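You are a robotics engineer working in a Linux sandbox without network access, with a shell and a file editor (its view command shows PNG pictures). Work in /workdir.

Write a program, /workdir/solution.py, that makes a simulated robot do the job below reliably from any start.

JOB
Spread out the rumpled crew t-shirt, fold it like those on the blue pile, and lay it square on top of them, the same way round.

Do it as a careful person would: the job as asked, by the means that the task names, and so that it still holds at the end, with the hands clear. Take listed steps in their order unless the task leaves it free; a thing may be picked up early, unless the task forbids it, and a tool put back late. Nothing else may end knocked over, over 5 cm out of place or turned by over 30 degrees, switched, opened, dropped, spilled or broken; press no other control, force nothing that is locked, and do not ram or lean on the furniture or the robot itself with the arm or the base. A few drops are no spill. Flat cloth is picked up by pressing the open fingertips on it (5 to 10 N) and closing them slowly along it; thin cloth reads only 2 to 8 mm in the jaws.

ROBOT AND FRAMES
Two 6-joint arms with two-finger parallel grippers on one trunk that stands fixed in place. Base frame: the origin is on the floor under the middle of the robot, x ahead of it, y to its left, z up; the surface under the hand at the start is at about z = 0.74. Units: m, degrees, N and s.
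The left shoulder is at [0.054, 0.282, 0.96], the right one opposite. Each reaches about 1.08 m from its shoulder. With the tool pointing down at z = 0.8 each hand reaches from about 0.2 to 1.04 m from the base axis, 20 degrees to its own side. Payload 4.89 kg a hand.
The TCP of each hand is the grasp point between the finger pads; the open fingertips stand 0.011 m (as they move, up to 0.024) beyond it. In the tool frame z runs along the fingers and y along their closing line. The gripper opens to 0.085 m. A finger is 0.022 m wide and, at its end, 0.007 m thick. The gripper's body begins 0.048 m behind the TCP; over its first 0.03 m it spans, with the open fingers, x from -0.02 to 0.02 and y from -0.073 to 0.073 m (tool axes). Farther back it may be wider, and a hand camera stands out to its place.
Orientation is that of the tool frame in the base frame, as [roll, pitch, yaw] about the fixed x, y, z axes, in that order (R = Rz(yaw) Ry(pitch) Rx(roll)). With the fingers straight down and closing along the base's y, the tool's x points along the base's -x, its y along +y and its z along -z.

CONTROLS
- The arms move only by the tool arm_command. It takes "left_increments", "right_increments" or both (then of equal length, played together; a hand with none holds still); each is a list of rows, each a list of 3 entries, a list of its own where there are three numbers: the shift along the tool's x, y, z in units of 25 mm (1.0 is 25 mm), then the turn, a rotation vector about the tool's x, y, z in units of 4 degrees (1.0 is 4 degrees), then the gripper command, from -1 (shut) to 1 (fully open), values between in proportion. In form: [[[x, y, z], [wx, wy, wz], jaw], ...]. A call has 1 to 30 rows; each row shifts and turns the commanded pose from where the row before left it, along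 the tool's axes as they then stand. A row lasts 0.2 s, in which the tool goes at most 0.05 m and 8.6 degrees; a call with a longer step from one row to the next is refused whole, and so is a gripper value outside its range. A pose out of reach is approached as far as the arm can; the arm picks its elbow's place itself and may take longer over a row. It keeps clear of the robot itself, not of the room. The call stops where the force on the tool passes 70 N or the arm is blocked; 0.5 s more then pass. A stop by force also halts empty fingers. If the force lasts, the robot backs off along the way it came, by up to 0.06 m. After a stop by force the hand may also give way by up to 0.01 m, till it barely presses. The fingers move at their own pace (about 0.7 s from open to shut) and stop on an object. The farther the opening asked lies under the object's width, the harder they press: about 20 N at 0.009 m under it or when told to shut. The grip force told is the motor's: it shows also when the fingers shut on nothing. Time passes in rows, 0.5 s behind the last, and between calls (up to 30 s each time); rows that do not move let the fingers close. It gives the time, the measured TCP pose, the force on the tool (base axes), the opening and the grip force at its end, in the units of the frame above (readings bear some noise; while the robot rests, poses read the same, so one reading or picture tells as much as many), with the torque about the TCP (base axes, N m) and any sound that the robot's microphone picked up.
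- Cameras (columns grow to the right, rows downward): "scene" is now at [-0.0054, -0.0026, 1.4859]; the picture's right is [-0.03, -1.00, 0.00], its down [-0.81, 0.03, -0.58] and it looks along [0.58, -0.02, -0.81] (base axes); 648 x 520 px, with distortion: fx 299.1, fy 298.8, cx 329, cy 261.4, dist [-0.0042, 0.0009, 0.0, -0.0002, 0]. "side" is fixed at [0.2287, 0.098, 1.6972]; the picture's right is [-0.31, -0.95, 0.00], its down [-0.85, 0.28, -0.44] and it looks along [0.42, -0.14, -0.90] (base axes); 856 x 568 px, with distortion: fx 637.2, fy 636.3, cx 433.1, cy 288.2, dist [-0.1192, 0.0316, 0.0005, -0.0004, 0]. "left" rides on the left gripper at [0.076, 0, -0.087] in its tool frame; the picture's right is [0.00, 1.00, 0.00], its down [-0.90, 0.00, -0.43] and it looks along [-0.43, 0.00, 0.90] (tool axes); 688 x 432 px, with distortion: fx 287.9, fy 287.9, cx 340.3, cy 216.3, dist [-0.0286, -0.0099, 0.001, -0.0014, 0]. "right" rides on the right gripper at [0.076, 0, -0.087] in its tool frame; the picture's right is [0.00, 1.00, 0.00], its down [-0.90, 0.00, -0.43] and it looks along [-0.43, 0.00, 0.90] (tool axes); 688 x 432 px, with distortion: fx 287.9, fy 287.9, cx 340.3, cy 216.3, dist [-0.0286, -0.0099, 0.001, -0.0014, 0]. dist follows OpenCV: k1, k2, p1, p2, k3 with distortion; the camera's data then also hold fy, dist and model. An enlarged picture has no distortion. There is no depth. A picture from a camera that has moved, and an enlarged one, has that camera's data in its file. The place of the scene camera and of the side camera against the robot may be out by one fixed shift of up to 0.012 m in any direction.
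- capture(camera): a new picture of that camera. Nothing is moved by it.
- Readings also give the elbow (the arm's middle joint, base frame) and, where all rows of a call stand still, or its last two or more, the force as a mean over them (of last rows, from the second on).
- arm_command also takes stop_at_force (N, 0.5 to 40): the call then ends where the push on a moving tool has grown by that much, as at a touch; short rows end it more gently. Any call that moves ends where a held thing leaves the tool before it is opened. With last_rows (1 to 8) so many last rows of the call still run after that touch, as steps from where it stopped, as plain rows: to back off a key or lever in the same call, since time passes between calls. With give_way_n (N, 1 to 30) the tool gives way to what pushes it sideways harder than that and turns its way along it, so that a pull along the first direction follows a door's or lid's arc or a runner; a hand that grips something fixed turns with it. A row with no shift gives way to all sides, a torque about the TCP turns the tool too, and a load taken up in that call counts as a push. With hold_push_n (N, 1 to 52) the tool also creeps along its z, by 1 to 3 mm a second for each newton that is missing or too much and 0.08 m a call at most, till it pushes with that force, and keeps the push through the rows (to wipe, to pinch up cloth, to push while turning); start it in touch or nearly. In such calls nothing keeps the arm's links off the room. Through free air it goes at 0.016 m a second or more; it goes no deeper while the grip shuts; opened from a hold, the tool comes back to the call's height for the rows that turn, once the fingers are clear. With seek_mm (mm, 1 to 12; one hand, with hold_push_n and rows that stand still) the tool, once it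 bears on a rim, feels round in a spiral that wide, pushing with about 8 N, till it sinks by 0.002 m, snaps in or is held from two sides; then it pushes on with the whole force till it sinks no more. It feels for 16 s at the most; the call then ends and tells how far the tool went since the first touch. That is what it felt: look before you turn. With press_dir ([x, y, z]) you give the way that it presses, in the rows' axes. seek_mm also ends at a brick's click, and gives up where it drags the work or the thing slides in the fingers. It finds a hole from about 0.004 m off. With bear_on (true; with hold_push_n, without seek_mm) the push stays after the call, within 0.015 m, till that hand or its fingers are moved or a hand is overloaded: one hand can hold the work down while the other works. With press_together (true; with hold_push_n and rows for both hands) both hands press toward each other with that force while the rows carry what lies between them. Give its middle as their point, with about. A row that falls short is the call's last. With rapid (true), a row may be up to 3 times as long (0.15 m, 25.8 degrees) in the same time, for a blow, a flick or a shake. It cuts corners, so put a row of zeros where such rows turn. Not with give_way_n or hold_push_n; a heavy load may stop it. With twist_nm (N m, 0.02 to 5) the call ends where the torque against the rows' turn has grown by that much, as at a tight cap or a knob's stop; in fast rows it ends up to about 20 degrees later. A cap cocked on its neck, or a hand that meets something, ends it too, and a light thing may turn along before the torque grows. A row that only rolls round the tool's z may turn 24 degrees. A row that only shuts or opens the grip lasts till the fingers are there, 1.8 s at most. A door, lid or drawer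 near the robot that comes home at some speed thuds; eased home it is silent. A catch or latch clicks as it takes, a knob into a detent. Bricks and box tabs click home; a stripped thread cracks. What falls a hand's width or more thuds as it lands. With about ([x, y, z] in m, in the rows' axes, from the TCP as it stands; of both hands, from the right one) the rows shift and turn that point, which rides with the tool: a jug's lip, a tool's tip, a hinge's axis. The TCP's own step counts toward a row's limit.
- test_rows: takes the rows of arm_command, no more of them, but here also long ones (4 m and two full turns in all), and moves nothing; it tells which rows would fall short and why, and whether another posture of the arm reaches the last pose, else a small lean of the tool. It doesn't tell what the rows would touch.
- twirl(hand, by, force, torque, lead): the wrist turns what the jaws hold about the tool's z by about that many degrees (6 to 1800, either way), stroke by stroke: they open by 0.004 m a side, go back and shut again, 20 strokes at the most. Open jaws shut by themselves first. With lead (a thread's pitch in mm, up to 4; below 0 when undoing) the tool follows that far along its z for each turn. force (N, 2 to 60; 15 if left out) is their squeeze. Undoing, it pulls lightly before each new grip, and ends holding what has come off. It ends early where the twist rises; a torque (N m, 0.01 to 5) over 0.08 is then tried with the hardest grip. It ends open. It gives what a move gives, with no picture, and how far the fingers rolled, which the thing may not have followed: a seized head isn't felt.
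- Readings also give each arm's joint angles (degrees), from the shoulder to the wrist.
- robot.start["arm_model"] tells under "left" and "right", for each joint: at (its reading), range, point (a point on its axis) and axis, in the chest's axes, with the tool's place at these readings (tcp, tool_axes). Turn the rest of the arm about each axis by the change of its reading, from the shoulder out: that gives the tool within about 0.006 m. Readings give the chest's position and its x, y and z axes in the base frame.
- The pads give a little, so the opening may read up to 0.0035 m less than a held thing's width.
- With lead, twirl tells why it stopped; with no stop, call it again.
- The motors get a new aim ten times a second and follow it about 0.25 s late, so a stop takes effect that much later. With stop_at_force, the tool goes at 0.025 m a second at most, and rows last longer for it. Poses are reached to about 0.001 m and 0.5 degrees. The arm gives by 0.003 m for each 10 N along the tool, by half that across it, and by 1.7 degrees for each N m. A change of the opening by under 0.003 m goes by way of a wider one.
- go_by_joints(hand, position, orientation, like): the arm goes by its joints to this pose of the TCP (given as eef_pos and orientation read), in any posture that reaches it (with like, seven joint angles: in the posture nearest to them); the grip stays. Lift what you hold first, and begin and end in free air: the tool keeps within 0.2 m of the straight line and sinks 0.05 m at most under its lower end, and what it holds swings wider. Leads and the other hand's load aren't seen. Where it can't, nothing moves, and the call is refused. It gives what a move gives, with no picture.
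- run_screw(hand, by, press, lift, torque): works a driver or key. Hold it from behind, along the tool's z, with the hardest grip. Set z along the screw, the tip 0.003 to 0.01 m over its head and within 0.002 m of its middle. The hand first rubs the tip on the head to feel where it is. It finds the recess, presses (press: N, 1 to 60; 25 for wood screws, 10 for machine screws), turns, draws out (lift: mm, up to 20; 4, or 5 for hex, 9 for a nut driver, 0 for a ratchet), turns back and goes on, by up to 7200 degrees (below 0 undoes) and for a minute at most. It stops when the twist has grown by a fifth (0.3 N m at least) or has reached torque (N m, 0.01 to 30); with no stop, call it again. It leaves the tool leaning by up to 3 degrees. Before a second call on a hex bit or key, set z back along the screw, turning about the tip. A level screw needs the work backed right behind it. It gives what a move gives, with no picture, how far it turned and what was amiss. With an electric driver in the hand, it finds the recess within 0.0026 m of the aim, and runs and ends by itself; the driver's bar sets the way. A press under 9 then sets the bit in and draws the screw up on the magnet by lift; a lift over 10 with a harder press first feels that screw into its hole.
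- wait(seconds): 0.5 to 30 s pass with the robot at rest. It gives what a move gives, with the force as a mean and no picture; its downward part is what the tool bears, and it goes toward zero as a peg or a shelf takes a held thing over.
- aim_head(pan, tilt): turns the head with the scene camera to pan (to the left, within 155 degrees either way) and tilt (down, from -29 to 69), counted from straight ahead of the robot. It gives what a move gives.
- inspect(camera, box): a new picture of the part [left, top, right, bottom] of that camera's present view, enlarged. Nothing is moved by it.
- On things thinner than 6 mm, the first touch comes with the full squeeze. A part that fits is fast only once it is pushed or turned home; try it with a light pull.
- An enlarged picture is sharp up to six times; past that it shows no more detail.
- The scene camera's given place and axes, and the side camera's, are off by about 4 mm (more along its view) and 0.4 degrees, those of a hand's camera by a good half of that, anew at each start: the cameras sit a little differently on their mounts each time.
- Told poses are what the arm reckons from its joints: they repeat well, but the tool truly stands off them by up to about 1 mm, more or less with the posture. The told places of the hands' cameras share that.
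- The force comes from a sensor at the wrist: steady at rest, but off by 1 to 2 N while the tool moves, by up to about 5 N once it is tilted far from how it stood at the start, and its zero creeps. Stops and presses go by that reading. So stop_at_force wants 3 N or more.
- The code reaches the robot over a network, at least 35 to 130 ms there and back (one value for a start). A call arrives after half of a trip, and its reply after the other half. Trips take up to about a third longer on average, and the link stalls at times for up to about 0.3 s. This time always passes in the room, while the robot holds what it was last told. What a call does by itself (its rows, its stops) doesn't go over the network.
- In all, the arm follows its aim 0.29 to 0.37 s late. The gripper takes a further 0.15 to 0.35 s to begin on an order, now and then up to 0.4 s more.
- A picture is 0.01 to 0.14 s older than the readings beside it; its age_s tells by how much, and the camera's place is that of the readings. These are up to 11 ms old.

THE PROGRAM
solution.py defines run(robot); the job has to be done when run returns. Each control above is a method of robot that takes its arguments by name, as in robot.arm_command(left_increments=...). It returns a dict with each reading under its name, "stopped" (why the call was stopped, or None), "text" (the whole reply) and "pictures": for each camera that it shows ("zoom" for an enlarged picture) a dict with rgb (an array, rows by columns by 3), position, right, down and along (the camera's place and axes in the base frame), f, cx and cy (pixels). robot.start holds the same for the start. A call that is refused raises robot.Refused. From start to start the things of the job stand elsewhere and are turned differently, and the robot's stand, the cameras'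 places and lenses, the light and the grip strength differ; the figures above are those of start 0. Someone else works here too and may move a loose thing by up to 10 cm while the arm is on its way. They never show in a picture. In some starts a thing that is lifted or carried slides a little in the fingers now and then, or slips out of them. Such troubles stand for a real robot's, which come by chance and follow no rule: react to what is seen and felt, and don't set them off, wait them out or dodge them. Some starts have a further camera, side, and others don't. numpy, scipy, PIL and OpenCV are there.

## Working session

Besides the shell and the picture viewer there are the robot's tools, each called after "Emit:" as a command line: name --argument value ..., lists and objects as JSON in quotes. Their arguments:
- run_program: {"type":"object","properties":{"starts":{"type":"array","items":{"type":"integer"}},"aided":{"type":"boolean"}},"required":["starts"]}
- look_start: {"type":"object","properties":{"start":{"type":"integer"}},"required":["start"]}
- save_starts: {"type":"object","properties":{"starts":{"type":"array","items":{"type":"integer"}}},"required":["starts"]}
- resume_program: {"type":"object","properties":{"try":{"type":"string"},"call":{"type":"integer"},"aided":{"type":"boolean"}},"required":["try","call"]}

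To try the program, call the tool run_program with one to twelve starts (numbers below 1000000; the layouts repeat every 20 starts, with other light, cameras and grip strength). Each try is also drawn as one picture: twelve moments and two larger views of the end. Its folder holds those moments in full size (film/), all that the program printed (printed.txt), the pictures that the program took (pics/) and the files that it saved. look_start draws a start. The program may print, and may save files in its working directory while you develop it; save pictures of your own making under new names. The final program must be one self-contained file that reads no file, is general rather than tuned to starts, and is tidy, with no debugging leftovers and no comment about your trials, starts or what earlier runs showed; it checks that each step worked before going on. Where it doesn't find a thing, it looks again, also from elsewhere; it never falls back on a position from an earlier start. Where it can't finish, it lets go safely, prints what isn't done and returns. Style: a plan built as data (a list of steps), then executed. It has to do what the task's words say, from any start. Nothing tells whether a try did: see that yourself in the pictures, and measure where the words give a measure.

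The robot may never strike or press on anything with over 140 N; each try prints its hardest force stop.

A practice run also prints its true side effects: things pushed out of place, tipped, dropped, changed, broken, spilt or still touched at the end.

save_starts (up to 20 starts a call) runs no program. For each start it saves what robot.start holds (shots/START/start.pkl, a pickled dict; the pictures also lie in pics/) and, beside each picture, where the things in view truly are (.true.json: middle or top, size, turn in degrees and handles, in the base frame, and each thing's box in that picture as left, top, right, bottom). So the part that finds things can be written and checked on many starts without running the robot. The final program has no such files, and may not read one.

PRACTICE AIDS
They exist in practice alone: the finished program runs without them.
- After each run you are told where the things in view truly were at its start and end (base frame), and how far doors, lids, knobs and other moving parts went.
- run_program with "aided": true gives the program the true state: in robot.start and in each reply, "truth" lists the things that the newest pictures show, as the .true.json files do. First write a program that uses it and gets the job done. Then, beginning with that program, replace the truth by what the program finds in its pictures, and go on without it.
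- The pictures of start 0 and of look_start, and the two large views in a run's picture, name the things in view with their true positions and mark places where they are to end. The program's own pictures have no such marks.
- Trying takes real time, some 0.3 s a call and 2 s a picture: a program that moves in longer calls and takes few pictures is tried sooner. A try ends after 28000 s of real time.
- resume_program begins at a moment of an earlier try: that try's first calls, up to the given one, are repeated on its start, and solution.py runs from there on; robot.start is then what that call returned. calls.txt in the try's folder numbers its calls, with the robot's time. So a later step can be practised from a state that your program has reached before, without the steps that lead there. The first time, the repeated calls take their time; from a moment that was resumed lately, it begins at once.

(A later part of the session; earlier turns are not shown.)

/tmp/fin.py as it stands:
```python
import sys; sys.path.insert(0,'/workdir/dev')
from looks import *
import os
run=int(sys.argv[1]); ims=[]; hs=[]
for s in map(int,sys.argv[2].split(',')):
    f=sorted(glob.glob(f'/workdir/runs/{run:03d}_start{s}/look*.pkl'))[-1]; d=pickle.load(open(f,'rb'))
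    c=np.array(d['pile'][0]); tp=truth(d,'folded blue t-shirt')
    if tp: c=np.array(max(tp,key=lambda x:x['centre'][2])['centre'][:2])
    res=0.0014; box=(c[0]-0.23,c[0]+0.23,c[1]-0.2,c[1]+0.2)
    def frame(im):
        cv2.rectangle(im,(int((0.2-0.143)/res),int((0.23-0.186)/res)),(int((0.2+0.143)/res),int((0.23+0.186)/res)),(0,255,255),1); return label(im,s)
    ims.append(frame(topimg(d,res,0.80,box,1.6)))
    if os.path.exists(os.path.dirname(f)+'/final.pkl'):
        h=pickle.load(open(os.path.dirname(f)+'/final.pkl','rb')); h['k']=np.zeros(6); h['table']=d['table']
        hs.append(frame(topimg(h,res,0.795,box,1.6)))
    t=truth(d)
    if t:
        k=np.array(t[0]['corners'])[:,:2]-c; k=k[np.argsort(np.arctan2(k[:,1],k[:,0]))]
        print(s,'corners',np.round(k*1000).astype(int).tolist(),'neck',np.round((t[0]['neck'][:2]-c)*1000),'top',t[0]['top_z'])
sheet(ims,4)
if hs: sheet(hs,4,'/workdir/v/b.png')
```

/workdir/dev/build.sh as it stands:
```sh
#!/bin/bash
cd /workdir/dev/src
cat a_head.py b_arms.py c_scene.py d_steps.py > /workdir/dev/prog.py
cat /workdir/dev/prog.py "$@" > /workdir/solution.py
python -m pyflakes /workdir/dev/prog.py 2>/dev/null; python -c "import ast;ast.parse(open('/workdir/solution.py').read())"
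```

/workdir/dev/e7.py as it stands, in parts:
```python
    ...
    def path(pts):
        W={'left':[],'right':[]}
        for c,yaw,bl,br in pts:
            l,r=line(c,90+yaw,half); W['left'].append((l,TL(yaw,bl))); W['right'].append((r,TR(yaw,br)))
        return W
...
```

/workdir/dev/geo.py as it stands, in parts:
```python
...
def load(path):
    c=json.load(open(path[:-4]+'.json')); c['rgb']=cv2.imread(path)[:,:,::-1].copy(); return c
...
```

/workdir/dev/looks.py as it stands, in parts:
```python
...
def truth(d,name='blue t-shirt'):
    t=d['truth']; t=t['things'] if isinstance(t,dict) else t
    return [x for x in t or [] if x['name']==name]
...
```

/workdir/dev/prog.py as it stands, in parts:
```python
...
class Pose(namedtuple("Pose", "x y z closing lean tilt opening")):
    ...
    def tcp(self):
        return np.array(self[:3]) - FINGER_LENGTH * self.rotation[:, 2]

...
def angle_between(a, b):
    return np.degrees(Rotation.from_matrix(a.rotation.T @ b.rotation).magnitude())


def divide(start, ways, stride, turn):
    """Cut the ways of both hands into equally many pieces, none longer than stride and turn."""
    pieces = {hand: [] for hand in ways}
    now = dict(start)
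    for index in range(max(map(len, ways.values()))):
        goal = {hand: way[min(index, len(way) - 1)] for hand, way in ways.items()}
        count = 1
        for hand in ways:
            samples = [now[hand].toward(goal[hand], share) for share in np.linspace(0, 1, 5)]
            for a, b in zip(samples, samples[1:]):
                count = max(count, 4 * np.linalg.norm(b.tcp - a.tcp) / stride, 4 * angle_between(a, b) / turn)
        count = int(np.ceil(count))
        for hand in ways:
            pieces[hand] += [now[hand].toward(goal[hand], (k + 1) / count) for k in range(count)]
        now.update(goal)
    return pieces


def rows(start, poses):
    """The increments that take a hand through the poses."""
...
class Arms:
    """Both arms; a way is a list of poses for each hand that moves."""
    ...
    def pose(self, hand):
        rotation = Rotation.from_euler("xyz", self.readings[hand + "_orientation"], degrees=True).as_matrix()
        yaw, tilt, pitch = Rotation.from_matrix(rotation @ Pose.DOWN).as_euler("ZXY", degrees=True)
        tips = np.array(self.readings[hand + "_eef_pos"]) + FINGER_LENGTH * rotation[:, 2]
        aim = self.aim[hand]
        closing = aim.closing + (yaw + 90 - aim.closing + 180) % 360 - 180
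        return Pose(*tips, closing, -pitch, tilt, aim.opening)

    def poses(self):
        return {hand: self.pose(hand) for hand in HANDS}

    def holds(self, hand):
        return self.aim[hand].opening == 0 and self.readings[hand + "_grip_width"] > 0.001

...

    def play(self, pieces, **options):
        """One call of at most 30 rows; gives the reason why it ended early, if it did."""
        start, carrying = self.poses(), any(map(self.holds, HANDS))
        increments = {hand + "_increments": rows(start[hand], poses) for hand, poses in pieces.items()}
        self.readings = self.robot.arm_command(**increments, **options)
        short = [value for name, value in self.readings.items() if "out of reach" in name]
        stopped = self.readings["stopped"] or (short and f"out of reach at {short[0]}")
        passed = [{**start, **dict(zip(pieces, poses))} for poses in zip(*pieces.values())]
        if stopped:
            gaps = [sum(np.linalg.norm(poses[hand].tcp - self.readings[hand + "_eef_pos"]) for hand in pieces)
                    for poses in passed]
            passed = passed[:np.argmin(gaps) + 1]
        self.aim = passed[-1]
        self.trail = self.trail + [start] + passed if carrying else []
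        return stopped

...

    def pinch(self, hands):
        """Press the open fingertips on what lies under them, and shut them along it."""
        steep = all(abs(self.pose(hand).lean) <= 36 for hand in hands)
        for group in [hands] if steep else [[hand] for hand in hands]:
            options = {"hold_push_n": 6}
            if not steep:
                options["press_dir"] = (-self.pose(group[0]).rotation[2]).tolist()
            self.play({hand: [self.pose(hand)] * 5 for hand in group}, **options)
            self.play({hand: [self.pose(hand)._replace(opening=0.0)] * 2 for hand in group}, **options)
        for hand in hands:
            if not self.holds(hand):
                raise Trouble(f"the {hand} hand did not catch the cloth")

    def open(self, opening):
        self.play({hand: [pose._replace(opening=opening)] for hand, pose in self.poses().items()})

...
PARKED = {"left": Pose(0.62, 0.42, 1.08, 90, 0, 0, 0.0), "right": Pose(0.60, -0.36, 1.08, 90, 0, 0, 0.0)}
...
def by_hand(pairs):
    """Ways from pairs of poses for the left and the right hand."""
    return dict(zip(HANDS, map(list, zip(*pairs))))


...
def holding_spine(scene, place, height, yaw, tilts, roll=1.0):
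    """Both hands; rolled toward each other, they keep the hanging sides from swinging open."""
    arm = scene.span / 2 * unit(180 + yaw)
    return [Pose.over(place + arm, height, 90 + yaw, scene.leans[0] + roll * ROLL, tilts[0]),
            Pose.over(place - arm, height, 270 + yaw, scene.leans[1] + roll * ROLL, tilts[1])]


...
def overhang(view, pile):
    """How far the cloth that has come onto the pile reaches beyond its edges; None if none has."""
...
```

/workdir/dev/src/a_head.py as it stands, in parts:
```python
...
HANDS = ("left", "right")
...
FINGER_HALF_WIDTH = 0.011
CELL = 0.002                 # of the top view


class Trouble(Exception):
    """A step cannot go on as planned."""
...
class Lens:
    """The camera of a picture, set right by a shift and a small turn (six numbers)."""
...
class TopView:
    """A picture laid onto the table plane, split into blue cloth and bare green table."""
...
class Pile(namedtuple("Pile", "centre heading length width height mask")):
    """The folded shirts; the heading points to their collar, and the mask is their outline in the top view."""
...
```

```bash
cd /workdir/runs; for s in 122 112 133 118 127 135 121; do echo "#### $s"; grep -n -B3 -A3 "REFUSED" 033_start$s/log.txt | cut -c1-220; done; grep -l "broke the call" */printed.txt
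```

```text
#### 122
76-82 [148.4|4100] n=2 L [0.637 0.054 0.772] F=[ 1.2 -0.2  8. ] w=8.8 R [0.804 0.038 0.772] F=[0.2 0.  7.7] w=7.5 
77-83 glance 18
78-== lift_packet from call 83
79:85 arm_command REFUSED the controller broke the call off; the robot may have moved
80-86 [156.1|4809] n=1 L [ 0.595 -0.225  1.169] F=[-0.5  0.  -0.7] w=35.5 R [ 0.709 -0.357  1.177] F=[0.6 0.7 0.2] w=35.2 
81-87 [160.6|4872] n=19 L [0.621 0.419 1.103] F=[ 0.4 -0.5  0. ] w=0.0 R [ 0.6   -0.36   1.103] F=[ 1.1  0.  -0.4] w=0.0 
82-88 glance 19
#### 112
73-79 glance 17
74-80 [136.3|3562] n=2 L [0.635 0.031 0.771] F=[-0.1  3.   6.9] w=61.2 R [0.803 0.021 0.77 ] F=[-2.8  1.1  2.9] w=60.7 
75-81 [137.9|3652] n=5 L [0.635 0.031 0.771] F=[-0.4  2.6  6.1] w=61.2 R [0.803 0.021 0.769] F=[-2.7  0.8  4.1] w=60.7 
76:82 arm_command REFUSED the controller broke the call off; the robot may have moved
77-83 [146.2|4362] n=1 L [0.639 0.028 0.77 ] F=[ 0.7 -0.3  2.6] w=35.2 R [0.801 0.02  0.773] F=[-1.8  0.7  1.8] w=34.8 
78-84 [152.1|4446] n=26 L [0.62  0.421 1.101] F=[-0.3  0.3 -0.1] w=0.0 R [ 0.6   -0.36   1.103] F=[-0.5  0.5 -0.3] w=0.0 
79-85 glance 18
#### 133
78-84 [147.1|4218] n=23 L [ 0.546 -0.225  1.171] F=[ 0.2 -1.2  0.3] w=5.9 R [ 0.66  -0.36   1.178] F=[-0.4  0.5 -0.5] w=7.9 
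79-== lay_on_pile from call 84
80-85 glance 19
81:87 arm_command REFUSED the controller broke the call off; the robot may have moved
82-88 [157.7|5188] n=24 L [ 0.648 -0.253  0.788] F=[ 6.5 -9.2 -0.2] w=5.5 R [ 0.768 -0.415  0.776] F=[-7.6  7.8 15.2] w=7.3 stopped in row 16 (right hand): the force on the tool passed its limit at 81 N (the readings are
83-89 [160.5|5379] n=1 L [ 0.651 -0.254  0.788] F=[ 0.3 -1.   1.1] w=34.3 R [ 0.767 -0.409  0.779] F=[0.3 0.7 1.9] w=34.8 
84-90 [165.6|5456] n=22 L [0.617 0.42  1.108] F=[ 0.2 -0.5 -0.5] w=0.0 R [ 0.597 -0.368  1.093] F=[ 0.1  0.4 -0.1] w=0.0 
#### 118
62-68 [126.3|2852] n=5 L [0.808 0.359 0.766] F=[0.  0.  4.4] w=49.9 R [0.579 0.327 0.767] F=[-0.7 -2.4  4.6] w=50.8 
63-69 [128.8|3003] n=2 L [0.808 0.359 0.768] F=[-0.4  0.8  5.1] w=4.3 R [0.58  0.327 0.768] F=[ 0.5 -1.2  6. ] w=3.7 
64-70 glance 15
65:71 arm_command REFUSED the controller broke the call off; the robot may have moved
66-72 [136.6|3626] n=1 L [ 0.793 -0.171  0.782] F=[-0.5 -0.2 -0.9] w=34.7 R [ 0.579 -0.171  0.783] F=[-1.  -1.   1.2] w=34.4 
67-73 [141.2|3724] n=19 L [0.619 0.419 1.103] F=[-0.4  0.3 -0.2] w=0.0 R [ 0.599 -0.36   1.102] F=[-0.1  0.3  0. ] w=0.0 
68-74 glance 16
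#### 127
64-70 [122.9|2862] n=5 L [0.909 0.413 0.767] F=[-0.5  0.2  4.9] w=50.2 R [0.67  0.41  0.766] F=[-1.3 -1.2  4.6] w=50.5 
65-71 [125.0|3044] n=2 L [0.909 0.413 0.769] F=[-2.2 -0.2  5.6] w=4.3 R [0.673 0.41  0.769] F=[ 4.2 -1.3  7. ] w=5.6 
66-72 glance 15
67:73 arm_command REFUSED the controller broke the call off; the robot may have moved
68-74 [132.2|3705] n=1 L [ 0.89  -0.097  0.809] F=[-1.3  0.6 -0.1] w=35.3 R [ 0.67  -0.124  0.812] F=[-0.6 -0.2  0.5] w=35.3 
69-75 [136.9|3741] n=16 L [0.619 0.419 1.103] F=[-0.4  0.  -0.4] w=0.0 R [ 0.6   -0.36   1.103] F=[-0.3 -0.1 -0.4] w=0.0 
70-76 glance 16
--
76-82 [147.5|4052] n=2 L [0.678 0.093 0.774] F=[ 0.5 -1.5  9.3] w=7.9 R [0.845 0.088 0.774] F=[ 0.6 -2.2 11.1] w=6.9 
77-83 glance 18
78-== lift_packet from call 83
79:85 arm_command REFUSED the controller broke the call off; the robot may have moved
80-86 [155.1|4737] n=1 L [ 0.635 -0.175  1.17 ] F=[-1.7 -0.5  1.2] w=35.3 R [ 0.75  -0.309  1.177] F=[0.2 0.  0.5] w=35.3 
81-87 [159.5|4818] n=19 L [0.62  0.42  1.104] F=[ 0.  -0.6  0.4] w=0.0 R [ 0.6   -0.36   1.103] F=[-0.2 -0.2 -0.5] w=0.0 
82-88 glance 19
#### 135
72-78 glance 17
73-79 [141.7|3372] n=2 L [0.632 0.109 0.771] F=[-2.5  4.1  8.3] w=61.2 R [0.797 0.091 0.77 ] F=[-0.7  0.4  1.1] w=60.1 
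74-80 [143.4|3470] n=5 L [0.632 0.109 0.772] F=[-0.2  2.1  5.7] w=60.8 R [0.799 0.091 0.768] F=[-2.1 -0.1  4.5] w=60.1 
75:81 arm_command REFUSED the controller broke the call off; the robot may have moved
76-82 [151.6|4129] n=1 L [0.634 0.106 0.772] F=[ 0.5 -0.4 -1.7] w=35.1 R [0.799 0.091 0.772] F=[-0.4  0.4  1.6] w=34.9 
77-83 [157.6|4225] n=26 L [0.621 0.419 1.103] F=[ 0.2 -0.9  0.3] w=0.0 R [ 0.601 -0.361  1.102] F=[-0.4  0.  -0.3] w=0.0 
78-84 glance 18
#### 121
62-68 [116.9|2310] n=5 L [0.814 0.405 0.765] F=[-1.2  0.4  6.3] w=50.4 R [0.571 0.406 0.766] F=[ 0.6 -2.3  5.5] w=50.8 
63-69 [118.6|2423] n=2 L [0.813 0.405 0.769] F=[-2.6 -0.2  6.7] w=4.3 R [0.572 0.405 0.769] F=[ 3.6 -1.2  6.9] w=2.9 
64-70 glance 15
65:71 arm_command REFUSED the controller broke the call off; the robot may have moved
66-72 [124.8|3120] n=1 L [ 0.798 -0.031  0.91 ] F=[ 2.  -0.4  0.5] w=35.6 R [ 0.564 -0.051  0.911] F=[ 1.1 -0.3 -0.1] w=34.7 
67-73 [128.5|3160] n=15 L [0.619 0.42  1.102] F=[-0.3  0.  -0.3] w=0.0 R [ 0.6   -0.36   1.104] F=[-0.6  0.3  0.3] w=0.0 
68-74 glance 16
033_start112/printed.txt
033_start118/printed.txt
033_start121/printed.txt
033_start122/printed.txt
033_start127/printed.txt
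033_start133/printed.txt
033_start135/printed.txt
```

```bash
cd /workdir/runs; ls 033_start122; for s in 122 112 133 118 127 135 121; do echo "#### $s"; grep -n -i -E "broke|refus|blew|error" 033_start$s/calls.txt | cut -c1-260; done; tail -32 033_start122/calls.txt | cut -c1-200
```

```text
calls.txt
film
film.png
final.pkl
log.txt
look01.pkl
look02.pkl
look03.pkl
look04.pkl
look05.pkl
look06.pkl
look07.pkl
look08.pkl
look09.pkl
look10.pkl
look11.pkl
look12.pkl
look13.pkl
look14.pkl
look15.pkl
look16.pkl
look17.pkl
look18.pkl
look19.pkl
look20.pkl
look21.pkl
look22.pkl
look23.pkl
look24.pkl
look25.pkl
pics
printed.txt
solution.py
#### 122
#### 112
#### 133
#### 118
#### 127
#### 135
#### 121
76 136.2 s inspect
77 136.3 s test_rows
78 142.0 s arm_command
79 142.1 s inspect
80 143.4 s arm_command
81 145.1 s arm_command
82 148.4 s arm_command
83 148.5 s inspect
84 148.6 s test_rows
85 156.1 s arm_command
86 160.6 s arm_command
87 160.6 s inspect
88 163.8 s arm_command
89 163.9 s capture
90 167.2 s arm_command
91 167.2 s inspect
92 168.5 s aim_head
93 168.6 s capture
94 168.6 s inspect
95 170.0 s aim_head
96 170.1 s capture
97 170.2 s inspect
98 171.5 s aim_head
99 171.6 s capture
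100 171.6 s inspect
101 173.0 s aim_head
102 173.1 s capture
103 173.2 s inspect
104 174.4 s aim_head
105 174.5 s capture
106 174.5 s inspect
107 176.1 s arm_command
```

```bash
cd /workdir/runs; nproc; uptime; cat > /tmp/dur.py <<'E'
import re,sys,glob
for run in sys.argv[1:]:
    ok=[];bad=[];tot=[]
    for f in sorted(glob.glob(f'/workdir/runs/{run}_start*/log.txt')):
        prev=0;pc=0;broke=False;stage=''
        for l in open(f):
            if l.startswith('=='): stage=l.split()[1]
            if 'REFUSED the controller' in l: broke=True
            m=re.match(r'(\d+) \[([\d.]+)\|(\d+)\] n=(\d+)',l)
            if m:
                t=int(m[3]); c=float(m[2]); (bad if broke else ok).append((t-prev,round(c-pc,1),int(m[4]),stage,f.split('/')[-2][4:])); prev=t; pc=c; broke=False
        tot.append(prev)
    print(run,'totals',tot); print(' longest ok',*sorted(ok)[::-1][:14],sep='\n   '); print(' broken (incl. next call)',*bad,sep='\n   ')
E
python /tmp/dur.py 028 033
```

```text
2
 23:35:17 up 14:51,  0 users,  load average: 0.00, 0.00, 0.00
028 totals [4256, 3983, 4358, 4371, 4152, 4038, 4175, 4043, 4337, 3968, 4302, 4232]
 longest ok
   (342, 7.2, 30, 'lay_on_pile', 'start104')
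   (315, 7.2, 30, 'lay_flat', 'start110')
   (310, 7.7, 30, 'lay_on_pile', 'start100')
   (310, 6.8, 30, 'lay_on_pile', 'start105')
   (308, 7.2, 30, 'lay_flat', 'start103')
   (307, 7.2, 30, 'lay_flat', 'start104')
   (304, 7.0, 30, 'lay_flat', 'start101')
   (300, 7.5, 30, 'lay_flat', 'start123')
   (300, 6.9, 30, 'lay_flat', 'start113')
   (298, 6.6, 24, 'lift_packet', 'start113')
   (297, 7.2, 30, 'lay_on_pile', 'start110')
   (294, 6.0, 23, 'lift_packet', 'start104')
   (290, 6.8, 30, 'lay_on_pile', 'start101')
   (288, 7.3, 30, 'lay_on_pile', 'start123')
 broken (incl. next call)
033 totals [5512, 5431, 5285, 5706, 5371, 5050, 4938, 4889, 5530, 5690, 4991, 5619]
 longest ok
   (501, 7.2, 30, 'lay_on_pile', 'start109')
   (494, 6.9, 30, 'lay_on_pile', 'start108')
   (493, 5.7, 23, 'lift_packet', 'start118')
   (487, 7.5, 30, 'lay_on_pile', 'start143')
   (487, 5.5, 23, 'lift_packet', 'start133')
   (479, 6.9, 30, 'lay_on_pile', 'start121')
   (479, 5.8, 24, 'fold_hem_up', 'start133')
   (477, 5.9, 25, 'lift_packet', 'start143')
   (476, 5.6, 23, 'lift_packet', 'start109')
   (456, 5.7, 23, 'lift_packet', 'start106')
   (456, 5.6, 23, 'lift_packet', 'start108')
   (447, 5.6, 24, 'lift_packet', 'start121')
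   (444, 5.7, 24, 'lift_packet', 'start135')
   (443, 5.9, 2, 'grip_spine', 'start121')
 broken (incl. next call)
   (710, 8.3, 1, 'grip_spine', 'start112')
   (623, 7.8, 1, 'fold_hem_up', 'start118')
   (697, 6.2, 1, 'fold_hem_up', 'start121')
   (709, 7.7, 1, 'lift_packet', 'start122')
   (661, 7.2, 1, 'fold_hem_up', 'start127')
   (685, 7.6, 1, 'lift_packet', 'start127')
   (970, 10.6, 24, 'lay_on_pile', 'start133')
   (659, 8.2, 1, 'grip_spine', 'start135')
```

```bash
cd /workdir/runs; for r in 028 033; do for d in ${r}_start*; do echo -n "$d "; awk '/== grip_spine/{f=1} /== lift_packet/{f=0} f' $d/log.txt | grep -E "n=(5|2) |REFUSED" | sed -E 's/^[0-9]+ \[([0-9.]+)\|[0-9]+\] (n=[0-9]+).*F=(\[[^]]*\]) w=([0-9.]+) R.*F=(\[[^]]*\]) w=([0-9.]+).*/\1 \2 \3 \4 \5 \6 |/' | tail -2 | tr '\n' ' ' | cut -c1-170; echo; done; done; cd /workdir; python /tmp/fin.py 33 143,163,112,118,108,135,121,106,109
```

```text
028_start100 149.5 n=5 [-1.7  2.4  5.9] 60.7 [-1.6  0.4  3.7] 60.7 | 151.8 n=2 [1.2 0.5 9.1] 9.1 [ 0.2  0.6 10.2] 7.9 | 

028_start101 139.1 n=5 [-1.   3.2  5.3] 60.4 [-1.6 -1.2  4.3] 60.4 | 141.7 n=2 [2.2 1.5 9.6] 7.6 [ 0.5 -2.7  8.4] 7.6 | 

028_start102 147.9 n=5 [0.4 0.7 6.6] 59.9 [-1.7 -1.   3.5] 59.9 | 150.8 n=2 [ 1.5 -2.1 10.2] 7.9 [-0.5 -0.8  7.7] 7.6 | 

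028_start103 154.7 n=5 [-0.4  3.3  5.8] 61.1 [-3.   1.5  3.4] 60.3 | 160.6 n=2 [ 3.  -1.5 10. ] 7.8 [-2.7  0.   6. ] 7.8 | 

028_start104 152.9 n=5 [-0.1  1.   5.5] 60.9 [-0.5 -0.6  3.5] 60.3 | 155.5 n=2 [ 1.7 -0.9 10. ] 7.2 [0.8 0.1 8.4] 7.5 | 

028_start105 143.4 n=5 [-5.6  0.5  3.7] 60.4 [-1.5 -0.8  3.1] 60.7 | 146.4 n=2 [-3.2 -1.2  5.6] 7.9 [ 0.3 -0.7  6.8] 7.9 | 

028_start107 153.8 n=5 [-0.8  3.3  5. ] 61.2 [ 0.6 -1.6  6. ] 60.5 | 156.8 n=2 [3.1 1.5 8.7] 7.6 [ 3.4 -2.6  9.5] 7.6 | 

028_start110 150.7 n=5 [-2.8  0.2  5.6] 61.2 [-0.8  0.1  6.1] 60.3 | 153.4 n=2 [ 1.4 -3.4 10.2] 8.4 [-0.4 -1.   9.6] 8.4 | 

028_start113 172.5 n=5 [ 1.8 -3.   7.1] 7.6 [-0.3  0.7  1.3] 59.9 | 174.4 n=2 [ 2.8 -1.4  7.8] 7.6 [-0.6  0.   6.7] 7.6 | 

028_start115 151.5 n=5 [ 0.8 -1.5  5.7] 60.3 [-2.5  1.2  2. ] 60.1 | 154.4 n=2 [ 3.6 -3.  10.7] 8.1 [-2.2  0.1  6.9] 7.3 | 

028_start123 154.6 n=5 [-0.6  1.1  4.5] 60.4 [-2.   0.4  4.5] 60.8 | 157.3 n=2 [0.6 0.  8. ] 8.0 [-0.3  1.   6.7] 9.2 | 

028_start128 147.3 n=5 [-2.1  2.4  4.4] 60.5 [-0.6  1.4  3.7] 60.5 | 150.7 n=2 [ 1.7 -0.5  8.7] 8.8 [-1.1 -0.2  7.6] 7.5 | 

033_start106 150.9 n=5 [-0.6  3.6  6.5] 60.5 [ 0.6 -0.6  5.2] 60.5 | 153.8 n=2 [-0.1  1.7  7. ] 8.1 [ 1.  -1.1  7.3] 6.4 | 

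033_start108 147.8 n=5 [-1.8  1.9  6.4] 60.4 [-1.9  0.5  5.6] 60.4 | 150.6 n=2 [0.1 0.1 5.9] 8.0 [0.5 2.3 8.4] 7.2 | 

033_start109 150.2 n=5 [-3.3  3.1  6.3] 61.7 [1.2 0.4 5.3] 60.4 | 153.6 n=2 [ 0.2 -2.8  8.3] 8.3 [3.9 0.  8.7] 7.3 | 

033_start112 167.0 n=5 [0.7 2.3 7. ] 60.5 [-2.8  0.2  4.9] 60.0 | 170.5 n=2 [ 0.  -1.3  8. ] 7.3 [-2.1  0.2  5.3] 7.3 | 

033_start118 150.3 n=5 [0.4 2.6 6.8] 61.1 [-1.4 -0.5  4.3] 60.5 | 153.3 n=2 [0.9 0.3 7.2] 8.7 [ 0.2 -1.7  8.8] 7.7 | 

033_start121 137.4 n=5 [-0.5  1.8  5.8] 60.5 [-2.2  2.2  4.6] 60.5 | 143.3 n=2 [-0.3  2.   6.6] 6.8 [-0.9  1.1  6.9] 7.6 | 

033_start122 145.1 n=5 [-1.5  2.9  6.2] 61.5 [-1.5  0.5  4.2] 60.0 | 148.4 n=2 [ 1.2 -0.2  8. ] 8.8 [0.2 0.  7.7] 7.5 | 

033_start127 145.6 n=5 [-0.1  1.3  8.1] 61.1 [-1.8 -0.5  5.5] 60.1 | 147.5 n=2 [ 0.5 -1.5  9.3] 7.9 [ 0.6 -2.2 11.1] 6.9 | 

033_start133 138.8 n=5 [-0.1  0.6  6.9] 61.2 [-1.9  0.   4.6] 60.5 | 141.6 n=2 [ 2.1 -1.5  8.9] 6.4 [-0.9  0.7  6.9] 8.8 | 

033_start135 173.3 n=5 [-1.1  2.1  6.5] 60.3 [-1.6  0.1  4. ] 60.8 | 176.2 n=2 [ 0.1 -0.7  5.8] 8.0 [-0.5 -0.3  7.6] 7.1 | 

033_start143 144.0 n=5 [-0.5  1.3  6. ] 60.8 [-0.5  2.8  4.2] 60.8 | 147.4 n=2 [ 1.  -2.3  8.2] 9.1 [0.5 2.3 7.6] 9.9 | 

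033_start163 154.9 n=5 [-2.1  2.5  5.7] 60.9 [-1.2  0.6  4.2] 60.9 | 157.9 n=2 [-0.3 -0.2  7.2] 6.6 [1.5 1.5 8.1] 7.7 | 

143 corners [[-189, -137], [165, -106], [145, 120], [-181, 129]] neck [174.   3.] top 0.824
163 corners [[-188, -137], [160, -124], [139, 136], [-185, 129]] neck [171.   0.] top 0.824
112 corners [[-163, -138], [146, -131], [144, 126], [-168, 133]] neck [164.  -8.] top 0.831
118 corners [[-168, -134], [146, -138], [142, 133], [-164, 140]] neck [172.  -6.] top 0.827
108 corners [[-168, -140], [138, -144], [146, 131], [-177, 131]] neck [171.  -2.] top 0.828
135 corners [[-171, -148], [154, -137], [155, 147], [-185, 120]] neck [187.   5.] top 0.823
121 corners [[-169, -148], [167, -122], [157, 145], [-157, 133]] neck [189.  -4.] top 0.825
106 corners [[-169, -143], [157, -104], [147, 149], [-174, 120]] neck [175.   4.] top 0.827
109 corners [[-184, -146], [128, -148], [145, 112], [-174, 131]] neck [157.   5.] top 0.819
```

View /workdir/v/b.png

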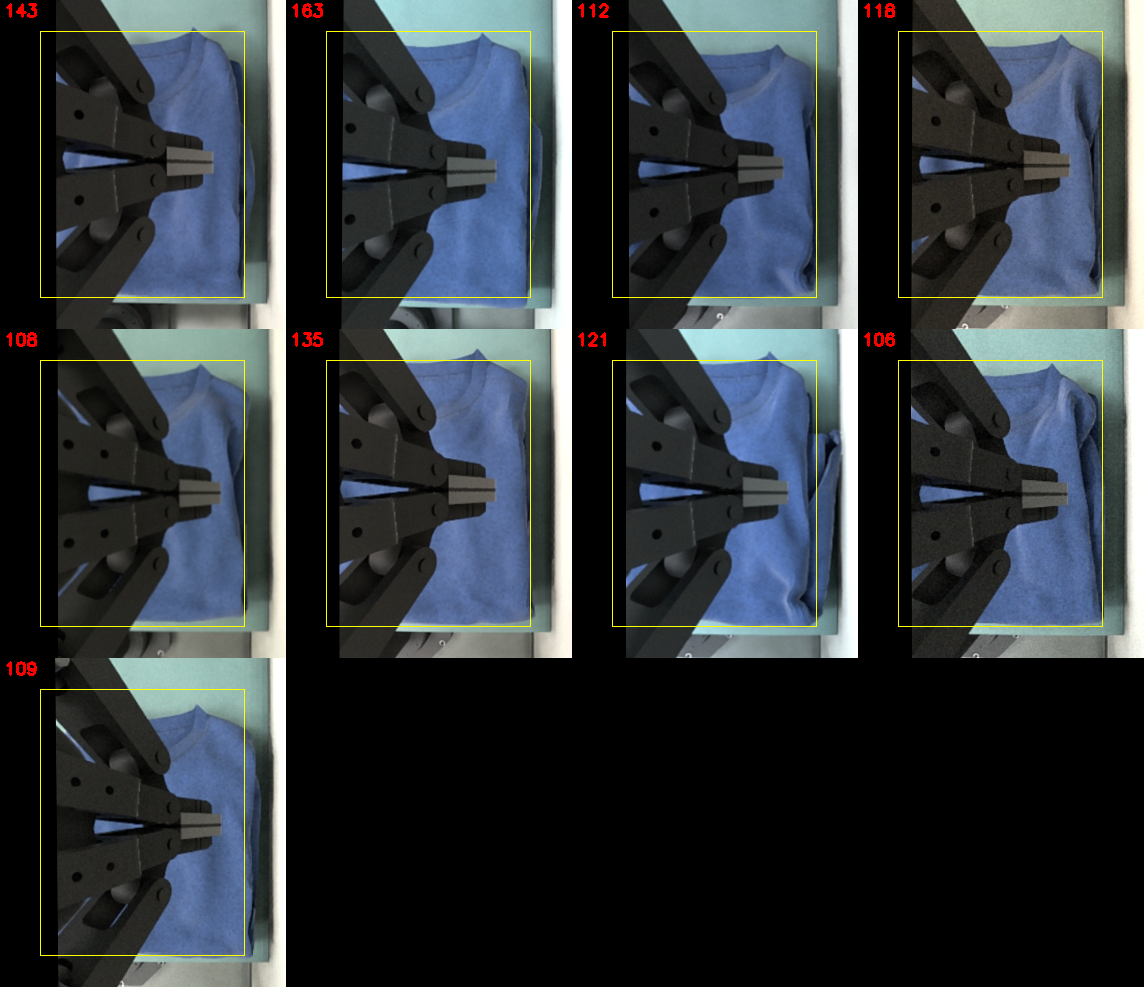

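View /workdir/v/a.png

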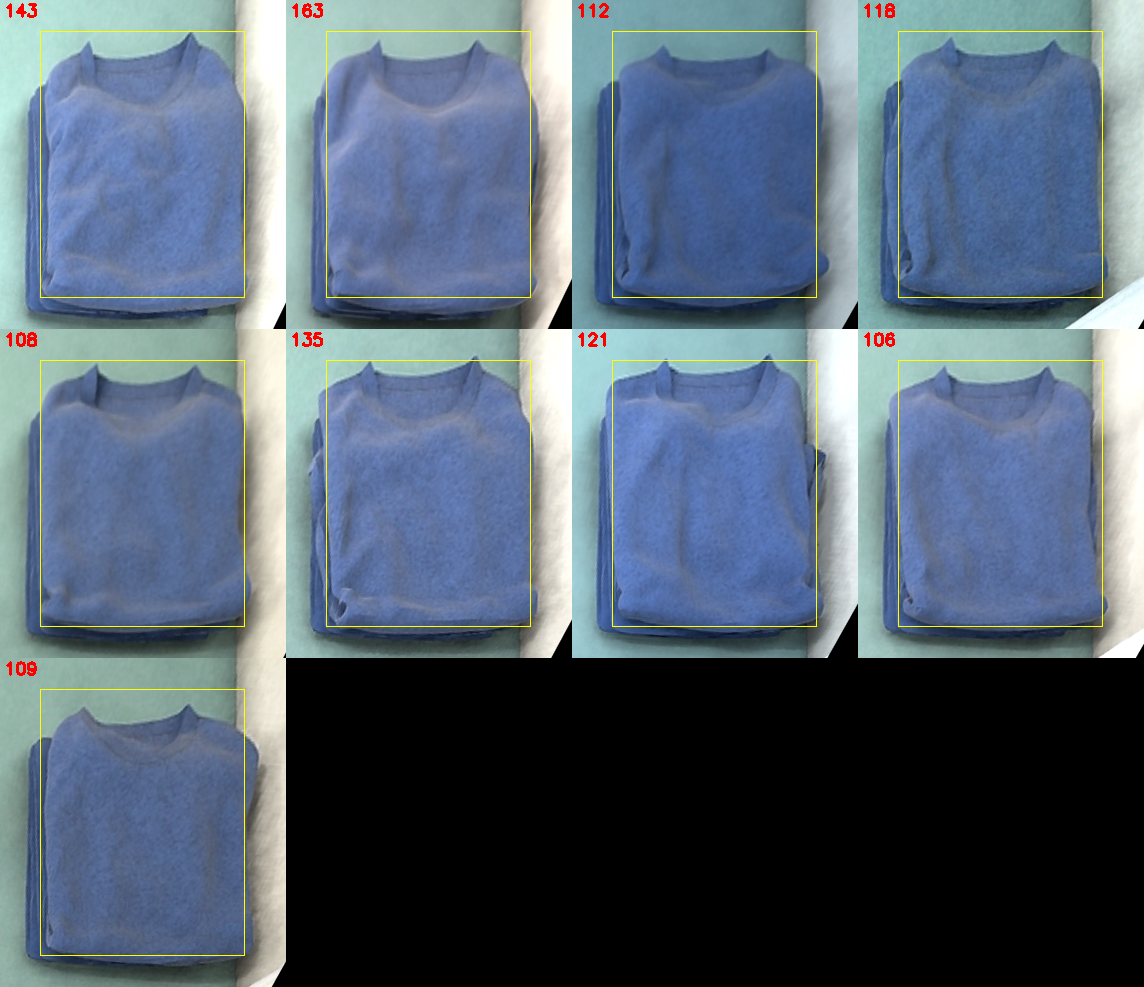

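```bash
cd /workdir/dev; cat > /tmp/pe.py <<'E'
import sys; sys.path.insert(0,'/workdir/dev')
from looks import *
for run in map(int,sys.argv[1:]):
  for dd in sorted(glob.glob(f'/workdir/runs/{run:03d}_start*')):
    fs=sorted(glob.glob(dd+'/look*.pkl')); d=pickle.load(open(fs[-1],'rb')); d0=pickle.load(open(fs[2],'rb'))
    tp=truth(d0,'folded blue t-shirt'); c=np.array(max(tp,key=lambda x:x['centre'][2])['centre'][:2])
    p=d['pile']; t=truth(d)
    k=np.array(t[0]['corners'])[:,:2]-c; k=k[np.argsort(np.arctan2(k[:,1],k[:,0]))]
    print(dd[-12:],'centre err',np.round((p[0]-c)*1000),'near end err %.0f'%((p[0][0]-p[2]/2-c[0]+0.186)*1000),'head %.1f len %.3f w %.3f h %.3f'%tuple(p[1:5]),'| spine',np.round(k[[0,3],0]*1000),'neck',np.round((t[0]['neck'][:2]-c)*1000),'k',np.round(d['k']*1000,0))
E
python /tmp/pe.py 28 33
```

```text
028_start100 centre err [-1.  1.] near end err 1 head -0.5 len 0.368 w 0.281 h 0.038 | spine [-169. -182.] neck [171.  19.] k [10.  5. -8.  4. -5. -0.]
028_start101 centre err [-0.  0.] near end err 3 head -0.3 len 0.366 w 0.279 h 0.040 | spine [-181. -173.] neck [164. -10.] k [-3. 12. -5. -4.  1.  4.]
028_start102 centre err [-1.  0.] near end err -1 head -0.7 len 0.371 w 0.281 h 0.040 | spine [-179. -172.] neck [164.   7.] k [  2.  -8.  -3.   6.   1. -11.]
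028_start103 centre err [-3.  0.] near end err -4 head -0.2 len 0.373 w 0.281 h 0.040 | spine [-179. -186.] neck [166.  28.] k [-0. 15. -6. -1.  4.  3.]
028_start104 centre err [-2.  0.] near end err 2 head -0.6 len 0.364 w 0.280 h 0.037 | spine [-177. -168.] neck [158.   6.] k [ 6.  6. -2.  2. -2.  1.]
028_start105 centre err [-0. -0.] near end err 3 head -0.3 len 0.365 w 0.281 h 0.037 | spine [-180. -174.] neck [171.  15.] k [ 2. 12. -8. -4. -3.  1.]
028_start107 centre err [-3.  1.] near end err -1 head -0.6 len 0.369 w 0.280 h 0.039 | spine [-179. -168.] neck [176.  10.] k [ 9.  1. -6.  0. -4.  3.]
028_start110 centre err [-0. -1.] near end err 2 head -0.5 len 0.367 w 0.281 h 0.038 | spine [-170. -175.] neck [159.  -8.] k [-12. -10.  -2.  -2.   2. -11.]
028_start113 centre err [-0. -0.] near end err 2 head -0.7 len 0.368 w 0.281 h 0.039 | spine [-184. -167.] neck [171.  26.] k [ -3.  -5. -12.   5.  -2.  -6.]
028_start115 centre err [-2.  0.] near end err 1 head -0.5 len 0.367 w 0.279 h 0.039 | spine [-184. -172.] neck [177.  15.] k [-14.  -3.  -2.  -2.   2.  -1.]
028_start123 centre err [-2.  0.] near end err -3 head -0.5 len 0.373 w 0.281 h 0.039 | spine [-170. -174.] neck [165.  13.] k [  8.  -3.  -6. -11.  -1.  -1.]
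028_start128 centre err [-3.  1.] near end err -1 head -0.4 len 0.368 w 0.279 h 0.039 | spine [-182. -178.] neck [178.   5.] k [-2.  3. -7. -1.  1. -7.]
033_start106 centre err [-2.  2.] near end err 2 head -0.6 len 0.366 w 0.279 h 0.039 | spine [-169. -174.] neck [175.   4.] k [-3. -8. -3. -1. -2. -8.]
033_start108 centre err [-0. -1.] near end err 1 head -0.7 len 0.371 w 0.282 h 0.039 | spine [-169. -178.] neck [170.  -2.] k [  4.  -6.  -5. -14.   3.   3.]
033_start109 centre err [-0.  0.] near end err 2 head -0.6 len 0.368 w 0.281 h 0.039 | spine [-185. -175.] neck [156.   5.] k [ 3. -8. -6.  1. -2.  2.]
033_start112 centre err [ 0. -1.] near end err 3 head -0.6 len 0.367 w 0.281 h 0.037 | spine [-163. -168.] neck [164.  -8.] k [ 5. -2.  3. -0.  1.  6.]
033_start118 centre err [-0. -0.] near end err 2 head -0.4 len 0.368 w 0.280 h 0.039 | spine [-168. -164.] neck [172.  -6.] k [-6. -8. -2. -2. -0.  1.]
033_start121 centre err [-1. -1.] near end err 3 head -0.4 len 0.366 w 0.281 h 0.037 | spine [-169. -157.] neck [189.  -4.] k [ -5.  10.  -4.   5. -12.   4.]
033_start122 centre err [-0.  2.] near end err 1 head -0.4 len 0.369 w 0.280 h 0.037 | spine [149. -18.] neck [100. 151.] k [-5.  6. -4. -4.  1.  4.]
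033_start127 centre err [-3.  1.] near end err -1 head -0.3 len 0.369 w 0.279 h 0.040 | spine [109. -62.] neck [130. 146.] k [-7.  5. -4.  2. -2. -2.]
033_start133 centre err [-0.  0.] near end err 3 head -0.5 len 0.365 w 0.281 h 0.038 | spine [107.  95.] neck [252.  21.] k [  8.   5. -10.   6.  -1.  -3.]
033_start135 centre err [-1.  1.] near end err 1 head -0.5 len 0.368 w 0.280 h 0.037 | spine [-172. -186.] neck [186.   5.] k [-1.  7. -3. -3.  1.  2.]
033_start143 centre err [-4.  1.] near end err -4 head -0.4 len 0.372 w 0.280 h 0.040 | spine [-189. -181.] neck [174.   3.] k [ 3. -4. -4.  0. -1. -0.]
033_start163 centre err [-4.  0.] near end err -4 head -0.4 len 0.372 w 0.281 h 0.040 | spine [-188. -185.] neck [171.   0.] k [-6. 11. -4.  3. -2.  3.]
```

```bash
cd /workdir/dev; python - <<'E'
p='src/b_arms.py'; s=open(p).read()
a=s.index('    def play(self, pieces, **options):'); b=s.index('    def pinch(self, hands):')
s=s[:a]+'''    def command(self, pieces, **options):
        """One call; gives how many of its rows were done, and the reason why it ended early, if it did."""
        start, carrying = self.poses(), any(map(self.holds, HANDS))
        increments = {hand + "_increments": rows(start[hand], poses) for hand, poses in pieces.items()}
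        try:
            self.readings = self.robot.arm_command(**increments, **options)
            short = [value for name, value in self.readings.items() if "out of reach" in name]
            stopped = self.readings["stopped"] or (short and f"out of reach at {short[0]}")
        except self.robot.Refused as refusal:
            self.readings, stopped = self.robot.wait(seconds=0.5), refusal
        passed = [{**start, **dict(zip(pieces, poses))} for poses in zip(*pieces.values())]
        if stopped:
            now = self.poses()
            gaps = [sum(gap(poses[hand], now[hand]) for hand in pieces) for poses in passed]
            passed = passed[:np.argmin(gaps) + 1]
        self.aim = passed[-1]
        self.trail = self.trail + [start] + passed if carrying else []
        return len(passed), stopped

    def play(self, pieces, **options):
        """Where the controller breaks a call off, the rest of it is done from where the hands then are."""
        for _ in range(4):
            done, stopped = self.command(pieces, **options)
            if not isinstance(stopped, self.robot.Refused):
                return stopped
            pieces = divide(self.poses(), {hand: poses[done - 1:] for hand, poses in pieces.items()}, 0.049, 8.4)
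        raise Trouble(f"the arms do not obey: {stopped}")

    def move(self, ways, stride=0.045, holding=()):
        pieces = divide(self.poses(), ways, stride, 7.8)
        count = len(next(iter(pieces.values())))
        for part in np.array_split(np.arange(count), np.ceil(count / ROWS_A_CALL)):
            stopped = self.play({hand: [poses[k] for k in part] for hand, poses in pieces.items()})
            for hand in holding:
                if not self.holds(hand):
                    raise Trouble(f"the cloth slipped out of the {hand} hand")
            if stopped:
                raise Trouble(f"the arms stopped: {stopped}")

'''+s[b:]
s=s.replace('''def divide(start, ways, stride, turn):''','''def gap(a, b):
    """The distance between two poses, with their turn taken as the way of a point 0.1 m from the TCP."""
    return np.linalg.norm(a.tcp - b.tcp) + 0.1 * np.radians(angle_between(a, b))


def divide(start, ways, stride, turn):''')
open(p,'w').write(s)
p='src/a_head.py'; s=open(p).read()
s=s.replace('''CELL = 0.002                 # of the top view
''','''CELL = 0.002                 # of the top view
ROWS_A_CALL = 15             # the grips are checked between the calls
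''')
open(p,'w').write(s)
E
./build.sh
cat > /tmp/mock.py <<'E'
import sys; sys.path.insert(0,'/workdir/dev')
from prog import *
class Mock:
    class Refused(Exception): pass
    def __init__(s,rng,p):
        s.rng,s.p=rng,p; s.P={h:PARKED[h].tcp.copy() for h in HANDS}; s.R={h:PARKED[h].rotation for h in HANDS}; s.start=s.read(); s.path=[]; s.calls=s.breaks=0
    def read(s):
        d={'stopped':None}
        for h in HANDS: d[h+'_eef_pos']=s.P[h].tolist(); d[h+'_orientation']=Rotation.from_matrix(s.R[h]).as_euler('xyz',degrees=True).tolist(); d[h+'_grip_width']=0.005
        return d
    def wait(s,seconds): return s.read()
    def arm_command(s,**kw):
        inc={h:kw[h+'_increments'] for h in HANDS if h+'_increments' in kw}; n=len(next(iter(inc.values()))); s.calls+=1
        assert 1<=n<=30
        for r in inc.values():
            for a,b,j in r: assert np.linalg.norm(a)*0.025<=0.05 and np.linalg.norm(b)*4<=8.6,(a,b)
        cut=s.rng.uniform(0,n*1.1) if s.rng.random()<s.p else None
        for k in range(n):
            f=1 if cut is None else np.clip(cut-k,0,1)
            for h,r in inc.items():
                s.P[h]=s.P[h]+s.R[h]@np.array(r[k][0])*0.025*f; s.R[h]=s.R[h]@Rotation.from_rotvec(np.array(r[k][1])*4*f,degrees=True).as_matrix()
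            s.path.append(np.r_[s.P['left'],s.P['right']])
        if cut is not None: s.breaks+=1; raise s.Refused('the controller broke the call off')
        return s.read()
class S: span=0.17; leans=(33,-33)
way=by_hand([holding_spine(S,np.array([0.7,0.1]),0.01,0,(-20,0),0),holding_spine(S,np.array([0.7,-0.1]),0.3,0,(-12,0)),holding_spine(S,np.array([0.6,-0.25]),0.42,-50,(15,-10)),holding_spine(S,np.array([0.6,-0.25]),0.42,-90,(70,-30)),holding_spine(S,np.array([0.4,-0.42]),0.05,-90,(20,3),0)])
def go(seed,p):
    m=Mock(np.random.default_rng(seed),p); a=Arms(m); a.aim={h:PARKED[h] for h in HANDS}; a.move(way,0.045,HANDS); return m,a
ref=np.array(go(0,0)[0].path); ref=np.concatenate([np.linspace(a,b,20) for a,b in zip(ref,ref[1:])]); ref=np.vstack([ref,np.linspace(np.r_[PARKED['left'].tcp,PARKED['right'].tcp],ref[0],20)])
worst=0;fail=0;br=0
for seed in range(150):
    try: m,a=go(seed,0.3)
    except Trouble: fail+=1; continue
    br+=m.breaks; e=max(gap(a.pose(h),way[h][-1]) for h in HANDS); off=max(np.linalg.norm(ref-p,axis=1).min() for p in m.path); worst=max(worst,e,off)
print('breaks',br,'gave up',fail,'worst deviation',worst,'calls without breaks',go(0,0)[0].calls)
E
python /tmp/mock.py
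cat > /tmp/ov.py <<'E'
import sys; sys.path.insert(0,'/workdir/dev')
from looks import *
for run in map(int,sys.argv[1:]):
  for dd in sorted(glob.glob(f'/workdir/runs/{run:03d}_start*')):
    d=pickle.load(open(sorted(glob.glob(dd+'/look*.pkl'))[-1],'rb'))
    v=TopView(Lens(d['pic'],d['k']),d['green']); o=overhang(v,Pile(*d['pile'])); print(dd[-3:],o and round(o*1000),end='; ')
  print()
E
python /tmp/ov.py 28 33
```

```text
breaks 216 gave up 4 worst deviation 0.0016503209085022036 calls without breaks 4
100 11; 101 16; 102 18; 103 26; 104 7; 105 13; 107 4; 110 11; 113 11; 115 17; 123 28; 128 13; 
106 15; 108 13; 109 23; 112 24; 118 15; 121 16; 122 201; 127 147; 133 119; 135 18; 143 10; 163 20; 
```

```bash
cd /workdir/dev; ./build.sh; cp -r src src_034; cmp prog.py ../solution.py && echo clean
```

```text
clean
```

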